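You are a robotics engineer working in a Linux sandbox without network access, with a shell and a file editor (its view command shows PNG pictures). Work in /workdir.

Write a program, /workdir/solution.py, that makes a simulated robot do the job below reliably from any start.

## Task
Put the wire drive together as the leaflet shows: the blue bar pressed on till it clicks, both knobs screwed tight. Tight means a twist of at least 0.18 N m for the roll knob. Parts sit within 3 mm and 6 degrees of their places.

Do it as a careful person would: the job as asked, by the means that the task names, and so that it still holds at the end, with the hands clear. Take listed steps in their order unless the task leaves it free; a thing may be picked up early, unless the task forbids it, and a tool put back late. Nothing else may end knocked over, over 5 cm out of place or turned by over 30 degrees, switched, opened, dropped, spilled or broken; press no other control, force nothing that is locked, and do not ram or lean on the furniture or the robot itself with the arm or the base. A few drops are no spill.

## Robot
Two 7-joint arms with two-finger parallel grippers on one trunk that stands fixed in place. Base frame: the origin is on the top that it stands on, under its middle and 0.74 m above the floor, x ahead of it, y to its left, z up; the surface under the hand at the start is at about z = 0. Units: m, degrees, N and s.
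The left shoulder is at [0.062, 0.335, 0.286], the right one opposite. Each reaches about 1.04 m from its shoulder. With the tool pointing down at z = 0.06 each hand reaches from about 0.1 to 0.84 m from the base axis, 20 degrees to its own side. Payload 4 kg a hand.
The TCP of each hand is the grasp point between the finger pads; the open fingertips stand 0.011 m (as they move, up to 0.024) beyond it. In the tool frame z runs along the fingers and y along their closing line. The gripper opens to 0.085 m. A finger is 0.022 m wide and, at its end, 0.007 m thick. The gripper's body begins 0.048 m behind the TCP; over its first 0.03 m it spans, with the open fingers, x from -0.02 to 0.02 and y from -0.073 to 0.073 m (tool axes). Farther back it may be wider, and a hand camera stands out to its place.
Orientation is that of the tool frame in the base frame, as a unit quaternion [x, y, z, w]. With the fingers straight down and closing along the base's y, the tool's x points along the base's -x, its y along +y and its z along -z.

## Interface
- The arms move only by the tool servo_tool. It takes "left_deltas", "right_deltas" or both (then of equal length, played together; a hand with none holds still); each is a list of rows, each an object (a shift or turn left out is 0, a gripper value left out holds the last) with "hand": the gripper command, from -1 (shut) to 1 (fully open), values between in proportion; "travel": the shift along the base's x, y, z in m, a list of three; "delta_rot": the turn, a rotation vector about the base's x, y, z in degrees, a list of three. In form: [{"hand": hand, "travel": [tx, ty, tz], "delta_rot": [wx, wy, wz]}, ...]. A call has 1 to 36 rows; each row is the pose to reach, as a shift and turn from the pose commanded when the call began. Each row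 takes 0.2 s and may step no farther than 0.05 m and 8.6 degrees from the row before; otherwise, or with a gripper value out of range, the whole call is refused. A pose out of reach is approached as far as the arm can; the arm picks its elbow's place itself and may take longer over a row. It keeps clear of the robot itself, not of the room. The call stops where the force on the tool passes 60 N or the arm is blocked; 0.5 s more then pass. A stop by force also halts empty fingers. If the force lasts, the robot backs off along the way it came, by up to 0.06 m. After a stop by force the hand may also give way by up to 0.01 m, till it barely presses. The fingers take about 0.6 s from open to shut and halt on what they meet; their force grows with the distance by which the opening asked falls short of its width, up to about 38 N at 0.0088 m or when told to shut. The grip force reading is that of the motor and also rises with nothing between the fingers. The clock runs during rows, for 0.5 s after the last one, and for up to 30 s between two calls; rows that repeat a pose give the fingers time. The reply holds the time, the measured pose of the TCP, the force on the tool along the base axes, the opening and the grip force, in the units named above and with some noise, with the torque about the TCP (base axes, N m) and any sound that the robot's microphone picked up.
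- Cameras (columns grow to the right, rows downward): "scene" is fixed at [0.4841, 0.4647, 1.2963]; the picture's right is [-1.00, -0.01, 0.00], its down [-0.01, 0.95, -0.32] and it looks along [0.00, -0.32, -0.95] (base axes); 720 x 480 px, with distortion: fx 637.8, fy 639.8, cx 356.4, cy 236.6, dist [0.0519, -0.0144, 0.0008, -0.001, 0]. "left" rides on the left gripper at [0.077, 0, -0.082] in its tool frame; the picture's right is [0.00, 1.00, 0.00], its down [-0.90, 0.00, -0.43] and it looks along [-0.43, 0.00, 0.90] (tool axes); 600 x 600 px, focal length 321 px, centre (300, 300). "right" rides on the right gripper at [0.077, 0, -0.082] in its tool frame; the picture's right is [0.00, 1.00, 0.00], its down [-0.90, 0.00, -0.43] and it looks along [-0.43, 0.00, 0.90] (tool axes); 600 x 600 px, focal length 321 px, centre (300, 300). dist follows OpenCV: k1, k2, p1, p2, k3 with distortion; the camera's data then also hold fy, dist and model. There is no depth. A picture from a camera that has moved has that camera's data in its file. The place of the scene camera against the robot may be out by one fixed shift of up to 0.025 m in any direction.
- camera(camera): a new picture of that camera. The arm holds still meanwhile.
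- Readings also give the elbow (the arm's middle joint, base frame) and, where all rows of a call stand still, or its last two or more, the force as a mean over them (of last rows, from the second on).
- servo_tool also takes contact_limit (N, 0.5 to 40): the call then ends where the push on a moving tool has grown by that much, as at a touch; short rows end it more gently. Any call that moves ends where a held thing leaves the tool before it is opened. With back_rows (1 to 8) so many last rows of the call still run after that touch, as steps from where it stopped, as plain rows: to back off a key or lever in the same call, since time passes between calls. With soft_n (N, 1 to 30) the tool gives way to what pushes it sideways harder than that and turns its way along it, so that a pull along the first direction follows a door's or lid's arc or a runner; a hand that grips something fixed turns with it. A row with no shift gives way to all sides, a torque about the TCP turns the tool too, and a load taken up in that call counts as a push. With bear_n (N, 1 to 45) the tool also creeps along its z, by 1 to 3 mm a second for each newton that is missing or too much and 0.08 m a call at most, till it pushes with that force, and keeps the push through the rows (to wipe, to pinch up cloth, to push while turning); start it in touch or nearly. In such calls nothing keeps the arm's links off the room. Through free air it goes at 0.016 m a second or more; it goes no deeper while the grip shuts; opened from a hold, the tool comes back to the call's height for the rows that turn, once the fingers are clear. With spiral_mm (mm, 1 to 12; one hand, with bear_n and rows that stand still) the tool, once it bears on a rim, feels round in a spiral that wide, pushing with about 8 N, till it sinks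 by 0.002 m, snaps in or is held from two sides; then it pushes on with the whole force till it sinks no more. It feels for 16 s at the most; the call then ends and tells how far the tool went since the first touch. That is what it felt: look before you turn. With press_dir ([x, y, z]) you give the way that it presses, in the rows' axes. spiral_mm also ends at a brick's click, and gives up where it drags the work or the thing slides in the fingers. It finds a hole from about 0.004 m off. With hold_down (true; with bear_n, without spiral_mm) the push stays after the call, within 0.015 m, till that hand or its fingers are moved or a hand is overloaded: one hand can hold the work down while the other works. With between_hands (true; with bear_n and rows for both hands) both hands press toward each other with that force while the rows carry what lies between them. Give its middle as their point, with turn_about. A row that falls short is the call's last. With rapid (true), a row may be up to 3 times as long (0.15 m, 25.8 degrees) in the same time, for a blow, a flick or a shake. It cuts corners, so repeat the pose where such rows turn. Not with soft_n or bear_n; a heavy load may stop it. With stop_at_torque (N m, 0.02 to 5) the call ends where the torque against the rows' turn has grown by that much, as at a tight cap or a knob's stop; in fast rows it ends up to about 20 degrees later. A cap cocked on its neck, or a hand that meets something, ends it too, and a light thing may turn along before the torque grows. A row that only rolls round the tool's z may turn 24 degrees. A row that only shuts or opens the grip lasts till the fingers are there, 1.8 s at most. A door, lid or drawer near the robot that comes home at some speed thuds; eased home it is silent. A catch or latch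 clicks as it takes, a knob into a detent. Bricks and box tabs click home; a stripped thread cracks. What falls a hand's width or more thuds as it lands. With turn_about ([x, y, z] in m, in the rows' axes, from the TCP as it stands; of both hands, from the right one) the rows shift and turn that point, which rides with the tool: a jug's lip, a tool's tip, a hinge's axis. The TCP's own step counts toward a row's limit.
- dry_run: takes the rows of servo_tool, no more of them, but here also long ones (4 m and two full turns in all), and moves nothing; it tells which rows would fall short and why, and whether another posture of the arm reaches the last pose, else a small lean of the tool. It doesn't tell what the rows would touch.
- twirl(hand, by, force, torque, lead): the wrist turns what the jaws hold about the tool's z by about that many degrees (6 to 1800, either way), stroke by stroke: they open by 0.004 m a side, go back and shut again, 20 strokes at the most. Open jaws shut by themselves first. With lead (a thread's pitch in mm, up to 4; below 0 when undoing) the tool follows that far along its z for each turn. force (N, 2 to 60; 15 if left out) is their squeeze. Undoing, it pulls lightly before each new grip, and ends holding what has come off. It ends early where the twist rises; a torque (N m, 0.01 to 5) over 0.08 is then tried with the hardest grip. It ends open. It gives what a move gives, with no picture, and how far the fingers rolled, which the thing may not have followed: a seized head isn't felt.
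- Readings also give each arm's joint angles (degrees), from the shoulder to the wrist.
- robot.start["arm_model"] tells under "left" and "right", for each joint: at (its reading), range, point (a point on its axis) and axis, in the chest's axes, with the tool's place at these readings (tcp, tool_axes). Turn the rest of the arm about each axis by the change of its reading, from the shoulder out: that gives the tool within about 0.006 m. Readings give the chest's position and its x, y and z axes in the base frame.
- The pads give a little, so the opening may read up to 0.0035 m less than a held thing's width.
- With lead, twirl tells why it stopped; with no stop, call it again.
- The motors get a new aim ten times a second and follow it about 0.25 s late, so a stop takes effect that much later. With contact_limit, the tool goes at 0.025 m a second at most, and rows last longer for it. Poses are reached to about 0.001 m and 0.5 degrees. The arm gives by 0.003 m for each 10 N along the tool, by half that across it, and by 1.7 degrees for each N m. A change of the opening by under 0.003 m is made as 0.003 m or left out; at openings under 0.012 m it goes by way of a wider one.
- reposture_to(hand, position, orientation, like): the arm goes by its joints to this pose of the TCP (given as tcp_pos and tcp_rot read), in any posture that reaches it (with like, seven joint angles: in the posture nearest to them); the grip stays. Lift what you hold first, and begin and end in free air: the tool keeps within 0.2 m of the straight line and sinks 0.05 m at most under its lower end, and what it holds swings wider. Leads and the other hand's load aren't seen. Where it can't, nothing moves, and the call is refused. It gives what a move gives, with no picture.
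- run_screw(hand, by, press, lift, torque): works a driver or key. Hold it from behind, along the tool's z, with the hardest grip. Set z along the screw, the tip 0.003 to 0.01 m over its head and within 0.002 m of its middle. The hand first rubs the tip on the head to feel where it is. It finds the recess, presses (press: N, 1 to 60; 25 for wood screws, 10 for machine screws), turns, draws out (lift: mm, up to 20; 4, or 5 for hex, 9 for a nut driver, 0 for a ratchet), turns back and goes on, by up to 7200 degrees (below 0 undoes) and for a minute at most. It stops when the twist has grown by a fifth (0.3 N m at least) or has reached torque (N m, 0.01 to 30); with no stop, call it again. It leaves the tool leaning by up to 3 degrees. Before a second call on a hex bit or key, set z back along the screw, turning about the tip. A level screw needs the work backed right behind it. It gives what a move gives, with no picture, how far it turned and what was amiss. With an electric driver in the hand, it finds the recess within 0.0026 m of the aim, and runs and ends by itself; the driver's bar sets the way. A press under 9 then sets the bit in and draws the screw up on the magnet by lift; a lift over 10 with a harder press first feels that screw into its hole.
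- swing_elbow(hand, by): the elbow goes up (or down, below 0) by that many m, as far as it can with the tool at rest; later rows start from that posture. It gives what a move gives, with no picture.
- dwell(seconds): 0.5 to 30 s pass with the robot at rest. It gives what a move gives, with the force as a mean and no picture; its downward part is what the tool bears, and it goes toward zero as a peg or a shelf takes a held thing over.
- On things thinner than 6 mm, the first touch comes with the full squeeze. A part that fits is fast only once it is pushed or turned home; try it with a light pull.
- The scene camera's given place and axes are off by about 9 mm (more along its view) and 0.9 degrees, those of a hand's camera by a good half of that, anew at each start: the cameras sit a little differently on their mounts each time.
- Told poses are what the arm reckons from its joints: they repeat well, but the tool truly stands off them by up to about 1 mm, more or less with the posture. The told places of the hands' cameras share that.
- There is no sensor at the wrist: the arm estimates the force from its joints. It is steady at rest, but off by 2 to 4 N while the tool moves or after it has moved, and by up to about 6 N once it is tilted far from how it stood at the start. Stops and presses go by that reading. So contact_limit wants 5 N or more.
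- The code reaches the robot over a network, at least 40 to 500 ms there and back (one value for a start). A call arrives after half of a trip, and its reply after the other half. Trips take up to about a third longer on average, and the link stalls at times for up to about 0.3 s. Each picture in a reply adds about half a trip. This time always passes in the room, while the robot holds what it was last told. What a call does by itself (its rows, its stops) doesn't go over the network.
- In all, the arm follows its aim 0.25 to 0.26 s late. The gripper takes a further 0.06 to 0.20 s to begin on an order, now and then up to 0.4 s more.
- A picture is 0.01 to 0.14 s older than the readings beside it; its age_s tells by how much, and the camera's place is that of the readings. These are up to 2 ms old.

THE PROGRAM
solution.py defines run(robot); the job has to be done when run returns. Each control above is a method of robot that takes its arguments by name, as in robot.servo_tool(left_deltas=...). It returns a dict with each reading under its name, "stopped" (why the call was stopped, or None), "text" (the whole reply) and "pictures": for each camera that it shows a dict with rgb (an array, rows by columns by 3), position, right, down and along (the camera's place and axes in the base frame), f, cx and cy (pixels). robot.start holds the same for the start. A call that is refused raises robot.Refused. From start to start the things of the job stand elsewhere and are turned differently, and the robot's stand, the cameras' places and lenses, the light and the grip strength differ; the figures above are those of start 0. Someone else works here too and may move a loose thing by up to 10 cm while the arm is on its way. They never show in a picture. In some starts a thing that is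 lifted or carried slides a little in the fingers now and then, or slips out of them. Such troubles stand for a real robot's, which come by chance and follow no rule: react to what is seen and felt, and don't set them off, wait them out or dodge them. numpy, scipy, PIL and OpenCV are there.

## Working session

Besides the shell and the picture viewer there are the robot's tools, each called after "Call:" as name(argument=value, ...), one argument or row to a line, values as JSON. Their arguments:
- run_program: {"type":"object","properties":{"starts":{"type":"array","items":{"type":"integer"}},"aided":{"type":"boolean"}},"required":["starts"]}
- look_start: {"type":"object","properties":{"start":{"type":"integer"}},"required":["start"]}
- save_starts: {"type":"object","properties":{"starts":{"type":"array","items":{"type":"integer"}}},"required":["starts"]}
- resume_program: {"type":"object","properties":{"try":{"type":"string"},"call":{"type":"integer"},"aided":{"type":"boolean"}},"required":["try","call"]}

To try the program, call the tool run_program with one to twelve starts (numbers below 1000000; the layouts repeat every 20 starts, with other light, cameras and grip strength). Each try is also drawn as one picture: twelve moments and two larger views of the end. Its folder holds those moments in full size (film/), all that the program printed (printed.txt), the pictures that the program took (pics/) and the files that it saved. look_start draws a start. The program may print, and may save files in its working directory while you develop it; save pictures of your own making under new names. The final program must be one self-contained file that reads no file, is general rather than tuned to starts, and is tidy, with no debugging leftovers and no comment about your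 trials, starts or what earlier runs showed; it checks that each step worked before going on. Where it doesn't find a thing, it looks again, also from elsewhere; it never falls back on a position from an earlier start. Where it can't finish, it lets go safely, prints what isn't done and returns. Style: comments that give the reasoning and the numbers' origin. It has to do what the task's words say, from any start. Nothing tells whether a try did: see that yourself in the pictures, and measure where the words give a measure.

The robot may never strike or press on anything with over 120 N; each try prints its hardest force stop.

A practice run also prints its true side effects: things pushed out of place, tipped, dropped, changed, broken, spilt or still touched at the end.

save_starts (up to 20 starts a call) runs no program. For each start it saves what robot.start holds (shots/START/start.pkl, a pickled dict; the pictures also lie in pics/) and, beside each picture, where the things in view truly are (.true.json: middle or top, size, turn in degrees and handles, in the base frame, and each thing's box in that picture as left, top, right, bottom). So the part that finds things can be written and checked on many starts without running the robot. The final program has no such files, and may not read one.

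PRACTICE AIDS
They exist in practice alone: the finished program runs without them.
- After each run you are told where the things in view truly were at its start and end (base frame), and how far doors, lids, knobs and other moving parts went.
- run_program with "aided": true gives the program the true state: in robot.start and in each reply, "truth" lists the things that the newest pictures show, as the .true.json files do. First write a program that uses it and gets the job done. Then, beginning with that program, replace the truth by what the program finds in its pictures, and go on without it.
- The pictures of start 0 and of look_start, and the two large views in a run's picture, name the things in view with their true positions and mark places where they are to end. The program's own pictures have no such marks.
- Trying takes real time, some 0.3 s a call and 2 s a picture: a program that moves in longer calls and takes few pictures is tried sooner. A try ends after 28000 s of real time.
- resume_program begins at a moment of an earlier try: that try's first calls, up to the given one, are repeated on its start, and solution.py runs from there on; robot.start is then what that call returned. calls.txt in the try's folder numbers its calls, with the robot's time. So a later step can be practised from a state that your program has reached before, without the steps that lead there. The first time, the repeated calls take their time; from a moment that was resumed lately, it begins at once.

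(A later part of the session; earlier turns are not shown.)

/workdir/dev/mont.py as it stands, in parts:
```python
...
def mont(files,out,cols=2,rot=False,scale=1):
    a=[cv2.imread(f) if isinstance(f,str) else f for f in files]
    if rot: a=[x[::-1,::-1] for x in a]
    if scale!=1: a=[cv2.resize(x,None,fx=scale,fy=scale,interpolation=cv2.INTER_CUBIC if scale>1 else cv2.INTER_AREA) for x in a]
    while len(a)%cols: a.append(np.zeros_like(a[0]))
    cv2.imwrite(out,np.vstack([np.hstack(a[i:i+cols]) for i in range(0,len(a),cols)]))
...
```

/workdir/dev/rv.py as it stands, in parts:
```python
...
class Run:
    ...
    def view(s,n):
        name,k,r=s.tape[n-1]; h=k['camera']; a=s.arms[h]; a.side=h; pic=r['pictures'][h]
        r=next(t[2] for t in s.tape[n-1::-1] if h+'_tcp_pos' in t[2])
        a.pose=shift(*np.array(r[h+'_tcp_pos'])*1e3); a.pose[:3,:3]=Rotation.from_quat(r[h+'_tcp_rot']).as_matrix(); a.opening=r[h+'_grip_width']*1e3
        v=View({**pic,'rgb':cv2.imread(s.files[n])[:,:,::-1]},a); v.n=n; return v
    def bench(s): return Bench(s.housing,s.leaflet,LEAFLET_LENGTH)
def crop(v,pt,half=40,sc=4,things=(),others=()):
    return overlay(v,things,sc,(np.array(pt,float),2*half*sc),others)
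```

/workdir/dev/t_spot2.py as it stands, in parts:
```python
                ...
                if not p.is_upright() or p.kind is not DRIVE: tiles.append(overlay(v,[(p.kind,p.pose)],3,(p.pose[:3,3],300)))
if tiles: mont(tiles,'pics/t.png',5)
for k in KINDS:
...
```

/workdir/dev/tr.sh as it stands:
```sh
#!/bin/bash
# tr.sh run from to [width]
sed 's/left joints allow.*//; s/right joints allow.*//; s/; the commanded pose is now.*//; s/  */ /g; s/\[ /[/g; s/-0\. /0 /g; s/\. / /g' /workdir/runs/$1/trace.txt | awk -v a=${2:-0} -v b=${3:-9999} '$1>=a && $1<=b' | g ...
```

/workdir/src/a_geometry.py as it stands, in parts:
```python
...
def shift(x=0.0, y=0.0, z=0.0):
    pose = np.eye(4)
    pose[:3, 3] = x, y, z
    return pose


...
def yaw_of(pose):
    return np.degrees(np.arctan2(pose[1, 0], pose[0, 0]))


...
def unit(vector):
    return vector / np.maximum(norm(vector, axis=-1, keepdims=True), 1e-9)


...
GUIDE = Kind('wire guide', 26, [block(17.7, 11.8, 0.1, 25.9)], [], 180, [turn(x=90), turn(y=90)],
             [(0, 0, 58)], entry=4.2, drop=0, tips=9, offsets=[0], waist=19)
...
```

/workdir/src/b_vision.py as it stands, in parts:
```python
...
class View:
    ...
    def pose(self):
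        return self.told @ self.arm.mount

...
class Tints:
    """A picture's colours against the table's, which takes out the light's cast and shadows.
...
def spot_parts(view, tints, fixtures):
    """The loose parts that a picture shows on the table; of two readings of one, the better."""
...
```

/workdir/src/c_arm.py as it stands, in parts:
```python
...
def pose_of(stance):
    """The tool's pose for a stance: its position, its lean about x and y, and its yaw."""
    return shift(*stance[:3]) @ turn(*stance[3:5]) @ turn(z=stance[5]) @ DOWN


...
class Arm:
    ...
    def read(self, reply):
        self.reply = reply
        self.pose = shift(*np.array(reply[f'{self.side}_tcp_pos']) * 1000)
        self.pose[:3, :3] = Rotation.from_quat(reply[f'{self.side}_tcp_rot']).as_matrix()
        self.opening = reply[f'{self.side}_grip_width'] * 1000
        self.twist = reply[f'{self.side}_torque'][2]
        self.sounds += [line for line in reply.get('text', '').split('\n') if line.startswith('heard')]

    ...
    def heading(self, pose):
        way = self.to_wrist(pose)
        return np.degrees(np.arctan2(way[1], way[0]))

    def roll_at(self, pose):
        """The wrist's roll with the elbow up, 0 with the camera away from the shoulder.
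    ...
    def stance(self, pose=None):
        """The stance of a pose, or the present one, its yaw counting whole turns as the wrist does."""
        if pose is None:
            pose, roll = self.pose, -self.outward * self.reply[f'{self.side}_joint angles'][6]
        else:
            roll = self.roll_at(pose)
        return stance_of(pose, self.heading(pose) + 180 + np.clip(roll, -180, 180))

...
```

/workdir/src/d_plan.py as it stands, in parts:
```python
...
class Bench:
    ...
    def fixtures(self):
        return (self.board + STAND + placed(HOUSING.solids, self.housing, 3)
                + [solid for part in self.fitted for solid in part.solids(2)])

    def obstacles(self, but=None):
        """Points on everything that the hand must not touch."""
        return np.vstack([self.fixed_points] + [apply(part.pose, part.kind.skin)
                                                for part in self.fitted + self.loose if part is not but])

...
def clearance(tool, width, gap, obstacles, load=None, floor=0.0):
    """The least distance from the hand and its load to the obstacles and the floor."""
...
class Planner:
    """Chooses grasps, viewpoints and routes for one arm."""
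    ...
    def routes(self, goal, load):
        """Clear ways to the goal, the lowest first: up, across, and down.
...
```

```bash
cd /workdir && for n in $(grep "!! Setback" runs/018_start0/trace.txt | awk '{print $1}' | head -5); do dev/tr.sh 018_start0 $((n-3)) $((n+5)) 200; echo ...; done
```

```text
 65 update-> [<drive roll P[585.5 -112.3 6 0 0 -31.7] d1.5>, <roll knob P[704.1 -106.8 15.5 0 0 -0.4] d1.1>] 
 65 grasp-> G(T[587.6 -108.9 27.1 0 0 58.3] w36 direct)  
 65 -> [<drive roll P[585.5 -112.3 6 0 0 -31.7] d1.5>, G(T[587.6 -108.9 27.1 0 0 58.3] w36 direct)] 
 65 take <drive roll P[585.5 -112.3 6 0 0 -31.7] d1.5> G(T[587.6 -108.9 27.1 0 0 58.3] w36 direct) 
 66 follow-> True t125 T[587.2 -109.4 27.2 0.1 -0.2 58 ] q7 80 w45.6 F[-0.9, -0.4, 0.5] Tz0.05 
 68 !! Setback the fingers missed the drive roll
 68 recover drive roll P[563.2 17.7 67 0 0 -0.1] 
 69 follow-> True t130 T[587.6 -109.1 77.3 0.1 -0.2 58 ] q7 80 w46.4 F[0.9, 0.3, -0.6] Tz0.09 
 69 look_at [587.2 -109.5 0 ] 150 
 71 follow-> True t132 T[587.4 -109.8 150.4 -0.2 -0.1 60.1] q7 78 w46.4 F[-0.2, -0.8, 0.1] Tz0.06 
 72 update-> [<drive roll P[571.1 -169.6 6 0 0 -25.5] d1.4>, <roll knob P[704 -106.8 15.5 0 0 0 ] d0.9>] 
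 72 -> [<drive roll P[571.1 -169.6 6 0 0 -25.5] d1.4>, <roll knob P[704 -106.8 15.5 0 0 0 ] d0.9>] 
 72 find drive roll 
 72 -> <drive roll P[571.1 -169.6 6 0 0 -25.5] d1.4> 
 72 approach <drive roll P[571.1 -169.6 6 0 0 -25.5] d1.4> 
 72 resting_place-> T[301.1 -121.9 31.1 -14.1 5.1 70 ]  
 72 grasp-> G(T[572.5 -166.6 31.1 -13.5 6.4 64.5] w36 stage)  
...
 78 fit P[571.6 -168.9 6.1 0 0 -25.6] moved [-0.15, 0.08, 0.07] [0 0 -0.8] s0.89
 78 -> None L([-3.49, 0.17, 24.97] [-12 -11.4 89.9] w36.0 s0.89) 
 78 set_down 
 78 resting_place-> T[301 -122.1 31 -14.2 4.7 70.5]  
 80 follow-> False t146 T[320.5 -124.8 76.4 -14 4.5 70.1] q7 62 w0.0 F[1.0, 0.1, -0.5] Tz-0.07 stopped in row 12 (left hand): the held thing left the tool
 80 !! Setback the drive roll slipped out
 80 recover drive roll P[563.2 17.7 67 0 0 -0.1] 
 81 follow-> True t148 T[321 -124.8 126.7 -13.9 4.7 70.1] q7 60 w0.0 F[0.1, 0.2, -1.1] Tz0.07 
 81 look_at [320.5 -124.8 0 ] 150 
 83 follow-> True t150 T[320.3 -124.7 150.2 -0.3 0 60 ] q7 56 w0.0 F[0.4, 0.9, -0.6] Tz-0.09 
 84 update-> [<drive roll P[366.5 -132.6 6 0 0 38.4] d1.3>, <roll knob P[290.2 30 15.5 0 0 0 ] d0.8>, <drive roll P[266.2 136.9 6 0 0 -6.8] d0.7>] 
 84 -> [<drive roll P[366.5 -132.6 6 0 0 38.4] d1.3>, <roll knob P[290.2 30 15.5 0 0 0 ] d0.8>, <drive roll P[266.2 136.9 6 0 0 -6.8] d0.7>] 
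 84 find drive roll 
 84 -> <drive roll P[366.5 -132.6 6 0 0 38.4] d1.3> 
 84 approach <drive roll P[366.5 -132.6 6 0 0 38.4] d1.3> 
 84 grasp-> G(T[369.6 -130.2 27.1 0 0 38.4] w36 direct)  
...
106 fit P[266.5 136 6.2 0 0 -6.4] moved [-0.33, -0.29, 0.24] [0 0 -0.3] s0.96
106 -> None L([2.85, 0.35, 25.37] [12.9 10.8 98.7] w36.4 s0.96) 
106 set_down 
106 resting_place-> T[301 -128.6 31.3 14.6 2.5 99.3]  
108 follow-> False t192 T[278.8 41.5 75.7 15.2 1.5 95.1] q7 24 w0.0 F[-0.8, 0.5, 0.3] Tz-0.11 stopped in row 6 (left hand): the held thing left the tool
108 !! Setback the drive roll slipped out
108 recover drive roll P[495.2 17.8 67 0 0 -0.1] 
109 follow-> True t194 T[278.6 41 125.7 15.2 1.5 95.1] q7 24 w0.0 F[-0.5, -0.4, -2.5] Tz0.07 
109 look_at [278.8 41.5 0 ] 150 
111 follow-> True t196 T[279 42.1 150.1 0.1 0.1 90.2] q7 38 w0.0 F[0.4, -0.2, -1.8] Tz-0.08 
112 update-> [<roll knob P[290.4 30.2 15.5 0 0 0 ] d1.3>, <keeper bar P[379.2 -40.5 7.8 0 0 80.5] d1.2>, <pressure roll P[359.4 99.1 6 0 0 0 ] d1.1>, <pressure roll P[391.7 42.5 6 0 0 6.9] d1.1>, <dri
112 -> [<roll knob P[290.4 30.2 15.5 0 0 0 ] d1.3>, <keeper bar P[379.2 -40.5 7.8 0 0 80.5] d1.2>, <pressure roll P[359.4 99.1 6 0 0 0 ] d1.1>, <pressure roll P[391.7 42.5 6 0 0 6.9] d1.1>, <drive rol
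112 find drive roll 
112 -> <drive roll P[271.7 96.9 6 0 0 -6.4] d0.6> 
112 approach <drive roll P[271.7 96.9 6 0 0 -6.4] d0.6> 
112 grasp-> G(T[272.2 100.9 27.1 0 0 83.6] w36 direct)  
...
133 fit P[391.1 42.5 6 0 0 0 ] moved [-0.27, 0.31, -0.02] [0 0 -0.] s0.87
133 -> None L([-5.21, 0.27, 21.61] [0.1 -0.3 89.8] w29.5 s0.87) 
133 insert P[563.1 -16.9 67 0 0 -0.1] T[563.1 -21.9 88.5 0 0 89.9] 
135 follow-> False t234 T[434.4 23.1 132.1 -0.1 0.6 89.9] q7 52 w0.0 F[-1.8, 0.5, -0.3] Tz-0.03 heard: thud stopped in row 7 (left hand): the held thing left the tool
135 !! Setback the pressure roll slipped out
135 recover pressure roll P[563.1 -16.9 67 0 0 -0.1] 
135 look_at [434.4 23.1 0 ] 150 
137 follow-> True t236 T[433.9 22.9 149.8 0 0 89.8] q7 51 w0.0 F[-1.0, 0.1, -0.9] Tz0.05 
138 update-> [<keeper bar P[379 -40.8 7.8 0 0 80.4] d1.2>, <pressure roll P[385.1 42.6 6 0 0 0 ] d1.2>, <pressure roll P[359.6 99.1 6 0 0 -1.6] d1.0>, <roll knob P[290.3 30.1 15.5 0 0 0 ] d1.0>] 
138 -> [<keeper bar P[379 -40.8 7.8 0 0 80.4] d1.2>, <pressure roll P[385.1 42.6 6 0 0 0 ] d1.2>, <pressure roll P[359.6 99.1 6 0 0 -1.6] d1.0>, <roll knob P[290.3 30.1 15.5 0 0 0 ] d1.0>] 
138 find pressure roll 
138 -> <pressure roll P[385.1 42.6 6 0 0 0 ] d1.2> 
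138 approach <pressure roll P[385.1 42.6 6 0 0 0 ] d1.2> 
138 grasp-> G(T[385.1 37.6 27.5 0 0 90 ] w30 direct)  
...
274 fit P[289.8 29.9 15.4 0 0 0 ] moved [-0.46, 0.26, -0.07] [0 0 -0.] s0.88
274 -> None L([-0.99, 0.34, 28.07] [-0.1 0.1 110.2] w26.8 s0.88) 
274 insert P[495.2 17.8 88.5 0 0 -0.1] T[495.2 17.8 116 0 0 169.9] 
276 follow-> False t642 T[464.8 48.1 127.2 -0.1 0.1 159.2] q7 -15 w0.0 F[-0.7, 0.8, -0.1] Tz0.21 stopped in row 11 (left hand): the held thing left the tool
276 !! Setback the roll knob slipped out
276 recover roll knob P[495.2 17.8 88.5 0 0 -0.1] 
277 follow-> True t644 T[464.8 48.1 177.4 -0.2 0 159.1] q7 -15 w0.0 F[0.0, 1.0, -0.6] Tz0.03 
277 look_at [464.8 48.1 0 ] 150 
279 follow-> True t646 T[465.2 48.6 149.2 0.3 0.2 150.3] q7 -8 w0.0 F[0.1, 0.2, 0.3] Tz0.1 
280 update-> [<roll knob T[383.7 21.3 15.5 0 0 0 ] d1.0>] 
280 -> [<roll knob T[383.7 21.3 15.5 0 0 0 ] d1.0>] 
280 find roll knob 
280 -> <roll knob T[383.7 21.3 15.5 0 0 0 ] d1.0> 
280 approach <roll knob T[383.7 21.3 15.5 0 0 0 ] d1.0> 
280 resting_place-> None  
280 resting_place-> None  
280 resting_place-> None  
280 resting_place-> None  
280 resting_place-> None  
280 resting_place-> None  
280 resting_place-> None  
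280 resting_place-> None  
280 resting_place-> None  
280 resting_place-> None  
280 resting_place-> None  
280 resting_place-> None  
280 grasp-> None  
280 look_at [383.7 21.3 15.5] 90 <roll knob T[383.7 21.3 15.5 0 0 0 ] d1.0> 
...
```

```bash
cd /workdir && cat > dev/t2.py <<'EOF'
exec(open('/workdir/dev/rv.py').read())
r=Run('018_start4'); b=r.bench()
class R: start=r.tape[158][2]
arm=Arm(R,'right'); P=Planner(arm,b); print(arm.stance(),arm.roll_at(arm.pose),arm.heading(arm.pose), R.start['right_joint angles'])
g=shift(z=-25)@arm.pose; print(arm.stance(g),arm.roll_at(g)); print(len(list(itertools.islice(P.routes(g,None),3))))
for y in range(0,360,30):
    p=pose_of(np.r_[arm.pose[:3,3],0,0,y]); print(y,round(arm.roll_at(p)),clearance(p,37,0,b.obstacles(),None,31))
print(r.leaflet[:3,3],yaw_of(r.leaflet))
r=Run('018_start0'); T=[]
for n in (35,38,44,47,50,53,280,283):
    if n in r.files: 
        v=r.view(n); print(n); 
print(list(r.files)[:30])
EOF
python3 dev/t2.py; dev/tr.sh 018_start0 30 56 | grep "take\|install"; dev/tr.sh 018_start7 183 190; grep -h "Tz" runs/018_start*/trace.txt | grep twirl | cut -c1-250 | sed 's/  */ /g'
```

```text
[224.  -39.7 170.9  -0.3  -0.3  34.8] 153.1036357374292 61.3262676336138 [111.6, 23.6, 67.6, 120.1, -26.9, 53.6, -174.2]
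[224.  -39.7 145.9  -0.3  -0.3 394.8] 153.03209421030672
0
0 119 20
30 149 20
60 179 20
90 -151 20
120 -121 20
150 -91 20
180 -61 20
210 -31 20
240 -1 20
270 29 20
300 59 20
330 89 20
[425.1 100.1   0. ] -46.0
38
47
50
53
280
283
[4, 6, 8, 10, 12, 14, 18, 21, 24, 27, 31, 34, 38, 41, 47, 50, 53, 56, 61, 65, 72, 75, 78, 84, 88, 91, 94, 99, 103, 106]
 34 install wire guide P[529.2 -1.4 71 0 0 -0.1] 
 38 take <wire guide P[641.9 -130.1 13 0 0 51.8] d1.4> G(T[639.3 -128 31.6 -9.3 -11.8 141.8] w18 stage) 
 50 take <wire guide P[299.9 -126.1 13 0 0 59.3] d1.5> G(T[299.9 -126.1 33 0 0 149.3] w18 direct) 
183 follow-> True t456 T[563.9 19.8 117 0.4 -0.1 117.3] q7 25 w26.4 F[0.0, -2.2, 0.2] Tz0.32 
184 follow-> True t457 T[564.1 19.9 117 0.1 0.2 111.2] q7 30 w26.8 F[-1.2, 0.0, 0.8] Tz0.21 
185 -> True 
186 follow-> True t460 T[564.1 19.7 167 0.2 0 110.7] q7 31 w37.2 F[-0.8, -0.7, -1.9] Tz-0.03 
186 -> True 
187 fit P[563.8 19.2 88.4 0.1 0.3 -0.3] moved [0.05, -0.07, 0.38] [0.1 0.3 0 ] s0.85
187 height_over-> -0.12  
187 install roll knob P[495.7 19.7 88.5 0 0 -0.3] 
187 find roll knob 
187 -> <roll knob P[219 13.2 15.5 0 0 0.7] d0.5> 
187 approach <roll knob P[219 13.2 15.5 0 0 0.7] d0.5> 
187 grasp-> G(T[219 13.2 43 0 0 110.7] w27 direct)  
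189 follow-> True t464 T[218.8 12.7 112.5 0.1 0.1 110.6] q7 -5 w37.2 F[-0.5, -0.9, -1.5] Tz0.01 
190 update-> [<roll knob P[218.2 11.6 15.5 0 0 0 ] d1.3>] 
190 grasp-> G(T[218.2 11.6 43 0 0 110 ] w27 direct)  
190 -> [<roll knob P[218.2 11.6 15.5 0 0 0 ] d1.3>, G(T[218.2 11.6 43 0 0 110 ] w27 direct)] 
190 take <roll knob P[218.2 11.6 15.5 0 0 0 ] d1.3> G(T[218.2 11.6 43 0 0 110 ] w27 direct) 
215 twirl-> None t429 T[563.2 18.5 122.1 -1. -0.1 -40.2] q7 166 w39.6 F[0.1, 0.9, -0.9] Tz0.07 fingers rolled: 890.0 strokes: 6 
223 twirl-> None t514 T[564.1 18. 117.4 -0. 0.3 9.3] q7 119 w40.4 F[-0.9, 0.6, 0.3] Tz-0.02 fingers rolled: 1030.0 strokes: 6 
230 twirl-> None t558 T[563.9 17.4 116.2 0.1 0.2 98.7] q7 41 w40.4 F[-0.4, 1.5, 0.4] Tz0.1 fingers rolled: 243.0 strokes: 4 stopped: the twist at the wrist rose to the torque asked for 
251 twirl-> None t601 T[564. 17.6 116.1 0. -0. 109.8] q7 31 w40.4 F[-1.2, 1.0, 0.7] Tz0.0 fingers rolled: 1.0 strokes: 2 stopped: the twist at the wrist rose to the torque asked for 
180 twirl-> None t386 T[563.9 20.3 121.8 -0.4 0.6 -30.7] q7 157 w39.3 F[0.6, -1.3, 0.2] Tz0.04 fingers rolled: 810.0 strokes: 6 
187 twirl-> None t465 T[563.9 20.4 118.8 -0.5 0.1 -40.9] q7 165 w39.3 F[1.0, -0.2, -0.3] Tz-0.06 fingers rolled: 910.0 strokes: 6 
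195 twirl-> None t507 T[563.8 20.5 114.9 -0.7 0.1 138.9] q7 6 w39.3 F[1.4, -0.7, 0.4] Tz0.01 fingers rolled: 360.0 strokes: 3 
202 twirl-> None t529 T[564.2 20.7 115.1 0. -0.1 45.9] q7 86 w39.3 F[1.6, -0.9, 0.0] Tz-0.08 fingers rolled: 72.0 strokes: 3 stopped: the twist at the wrist rose to the torque asked for 
264 twirl-> None t692 T[496.4 20.7 121.3 -0.8 -0.1 -51. ] q7 163 w39.3 F[0.7, -1.0, 0.2] Tz-0.16 fingers rolled: 920.0 strokes: 6 
272 twirl-> None t776 T[496.7 20.7 117.7 0.4 0.6 -1.7] q7 120 w39.3 F[1.3, 0.6, -0.7] Tz-0.14 fingers rolled: 1030.0 strokes: 6 
279 twirl-> None t811 T[495.1 20.3 115.7 0.1 -0.3 9.5] q7 110 w39.6 F[1.0, -0.6, -1.6] Tz-0.05 fingers rolled: 192.0 strokes: 3 stopped: the twist at the wrist rose to the torque asked for 
300 twirl-> None t868 T[496.2 20.8 115.9 0. -0. 44.3] q7 80 w40.3 F[0.6, -1.7, 0.3] Tz0.0 fingers rolled: 64.0 strokes: 4 stopped: the twist at the wrist rose to the torque asked for 
158 twirl-> None t308 T[223.8 -39. 121.4 -0.1 -0. 34.8] q7 -174 w39.2 F[0.3, 0.3, 2.0] Tz-0.07 fingers rolled: 860.0 strokes: 6 
155 twirl-> None t308 T[564.5 18.5 121.4 0.4 -0.2 -40. ] q7 164 w39.1 F[-0.2, -1.1, -0.2] Tz-0.04 fingers rolled: 830.0 strokes: 6 
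163 twirl-> None t391 T[564.3 18.6 118.4 0.6 0.2 9.9] q7 118 w39.1 F[1.0, -1.4, -0.6] Tz-0.05 fingers rolled: 1030.0 strokes: 6 
170 twirl-> None t436 T[564.1 19.3 115.2 0.5 0.4 118.5] q7 24 w39.5 F[-1.4, 0.2, -0.5] Tz0.0 fingers rolled: 294.0 strokes: 4 stopped: the twist at the wrist rose to the torque asked for 
199 twirl-> None t542 T[497. 18.2 121.7 0.3 -0.5 -50.9] q7 163 w40.5 F[-2.1, -0.5, -1.0] Tz0.03 fingers rolled: 940.0 strokes: 6 
207 twirl-> None t625 T[496.6 18.7 119. 0.1 -0.6 -0.3] q7 118 w40.5 F[-1.3, 0.5, -0.5] Tz-0.02 fingers rolled: 1030.0 strokes: 6 
214 twirl-> None t659 T[496.8 18.9 116.5 0.2 -0.5 36.1] q7 87 w40.5 F[0.7, -1.6, -1.1] Tz0.06 fingers rolled: 191.0 strokes: 3 stopped: the twist at the wrist rose to the torque asked for 
```

```bash
cd /workdir && cat > dev/t2.py <<'EOF'
exec(open('/workdir/dev/rv.py').read())
T=[]
for d in ('018_start0','018_start12','018_start4','018_start7'):
    r=Run(d); fix=r.bench().fixtures(); k=0
    for n in r.files:
        if n<r.close[0] or k>=4: continue
        v=r.view(n)
        for p in spot_parts(v,Tints(v,fix),fix):
            if p.kind is GUIDE and p.dbg[1]>1.2:
                k+=1; im=crop(v,p.pose[:3,3],40,4); T.append(im)
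                c=abs(unit(v.eye-p.pose[:3,3])@p.pose[:3,0]); cv2.putText(im,f'{c:.2f}',(5,20),0,.6,(255,255,255))
mont(T,'pics/t.png',5)
EOF
python3 dev/t2.py
```

```text
(no output)
```

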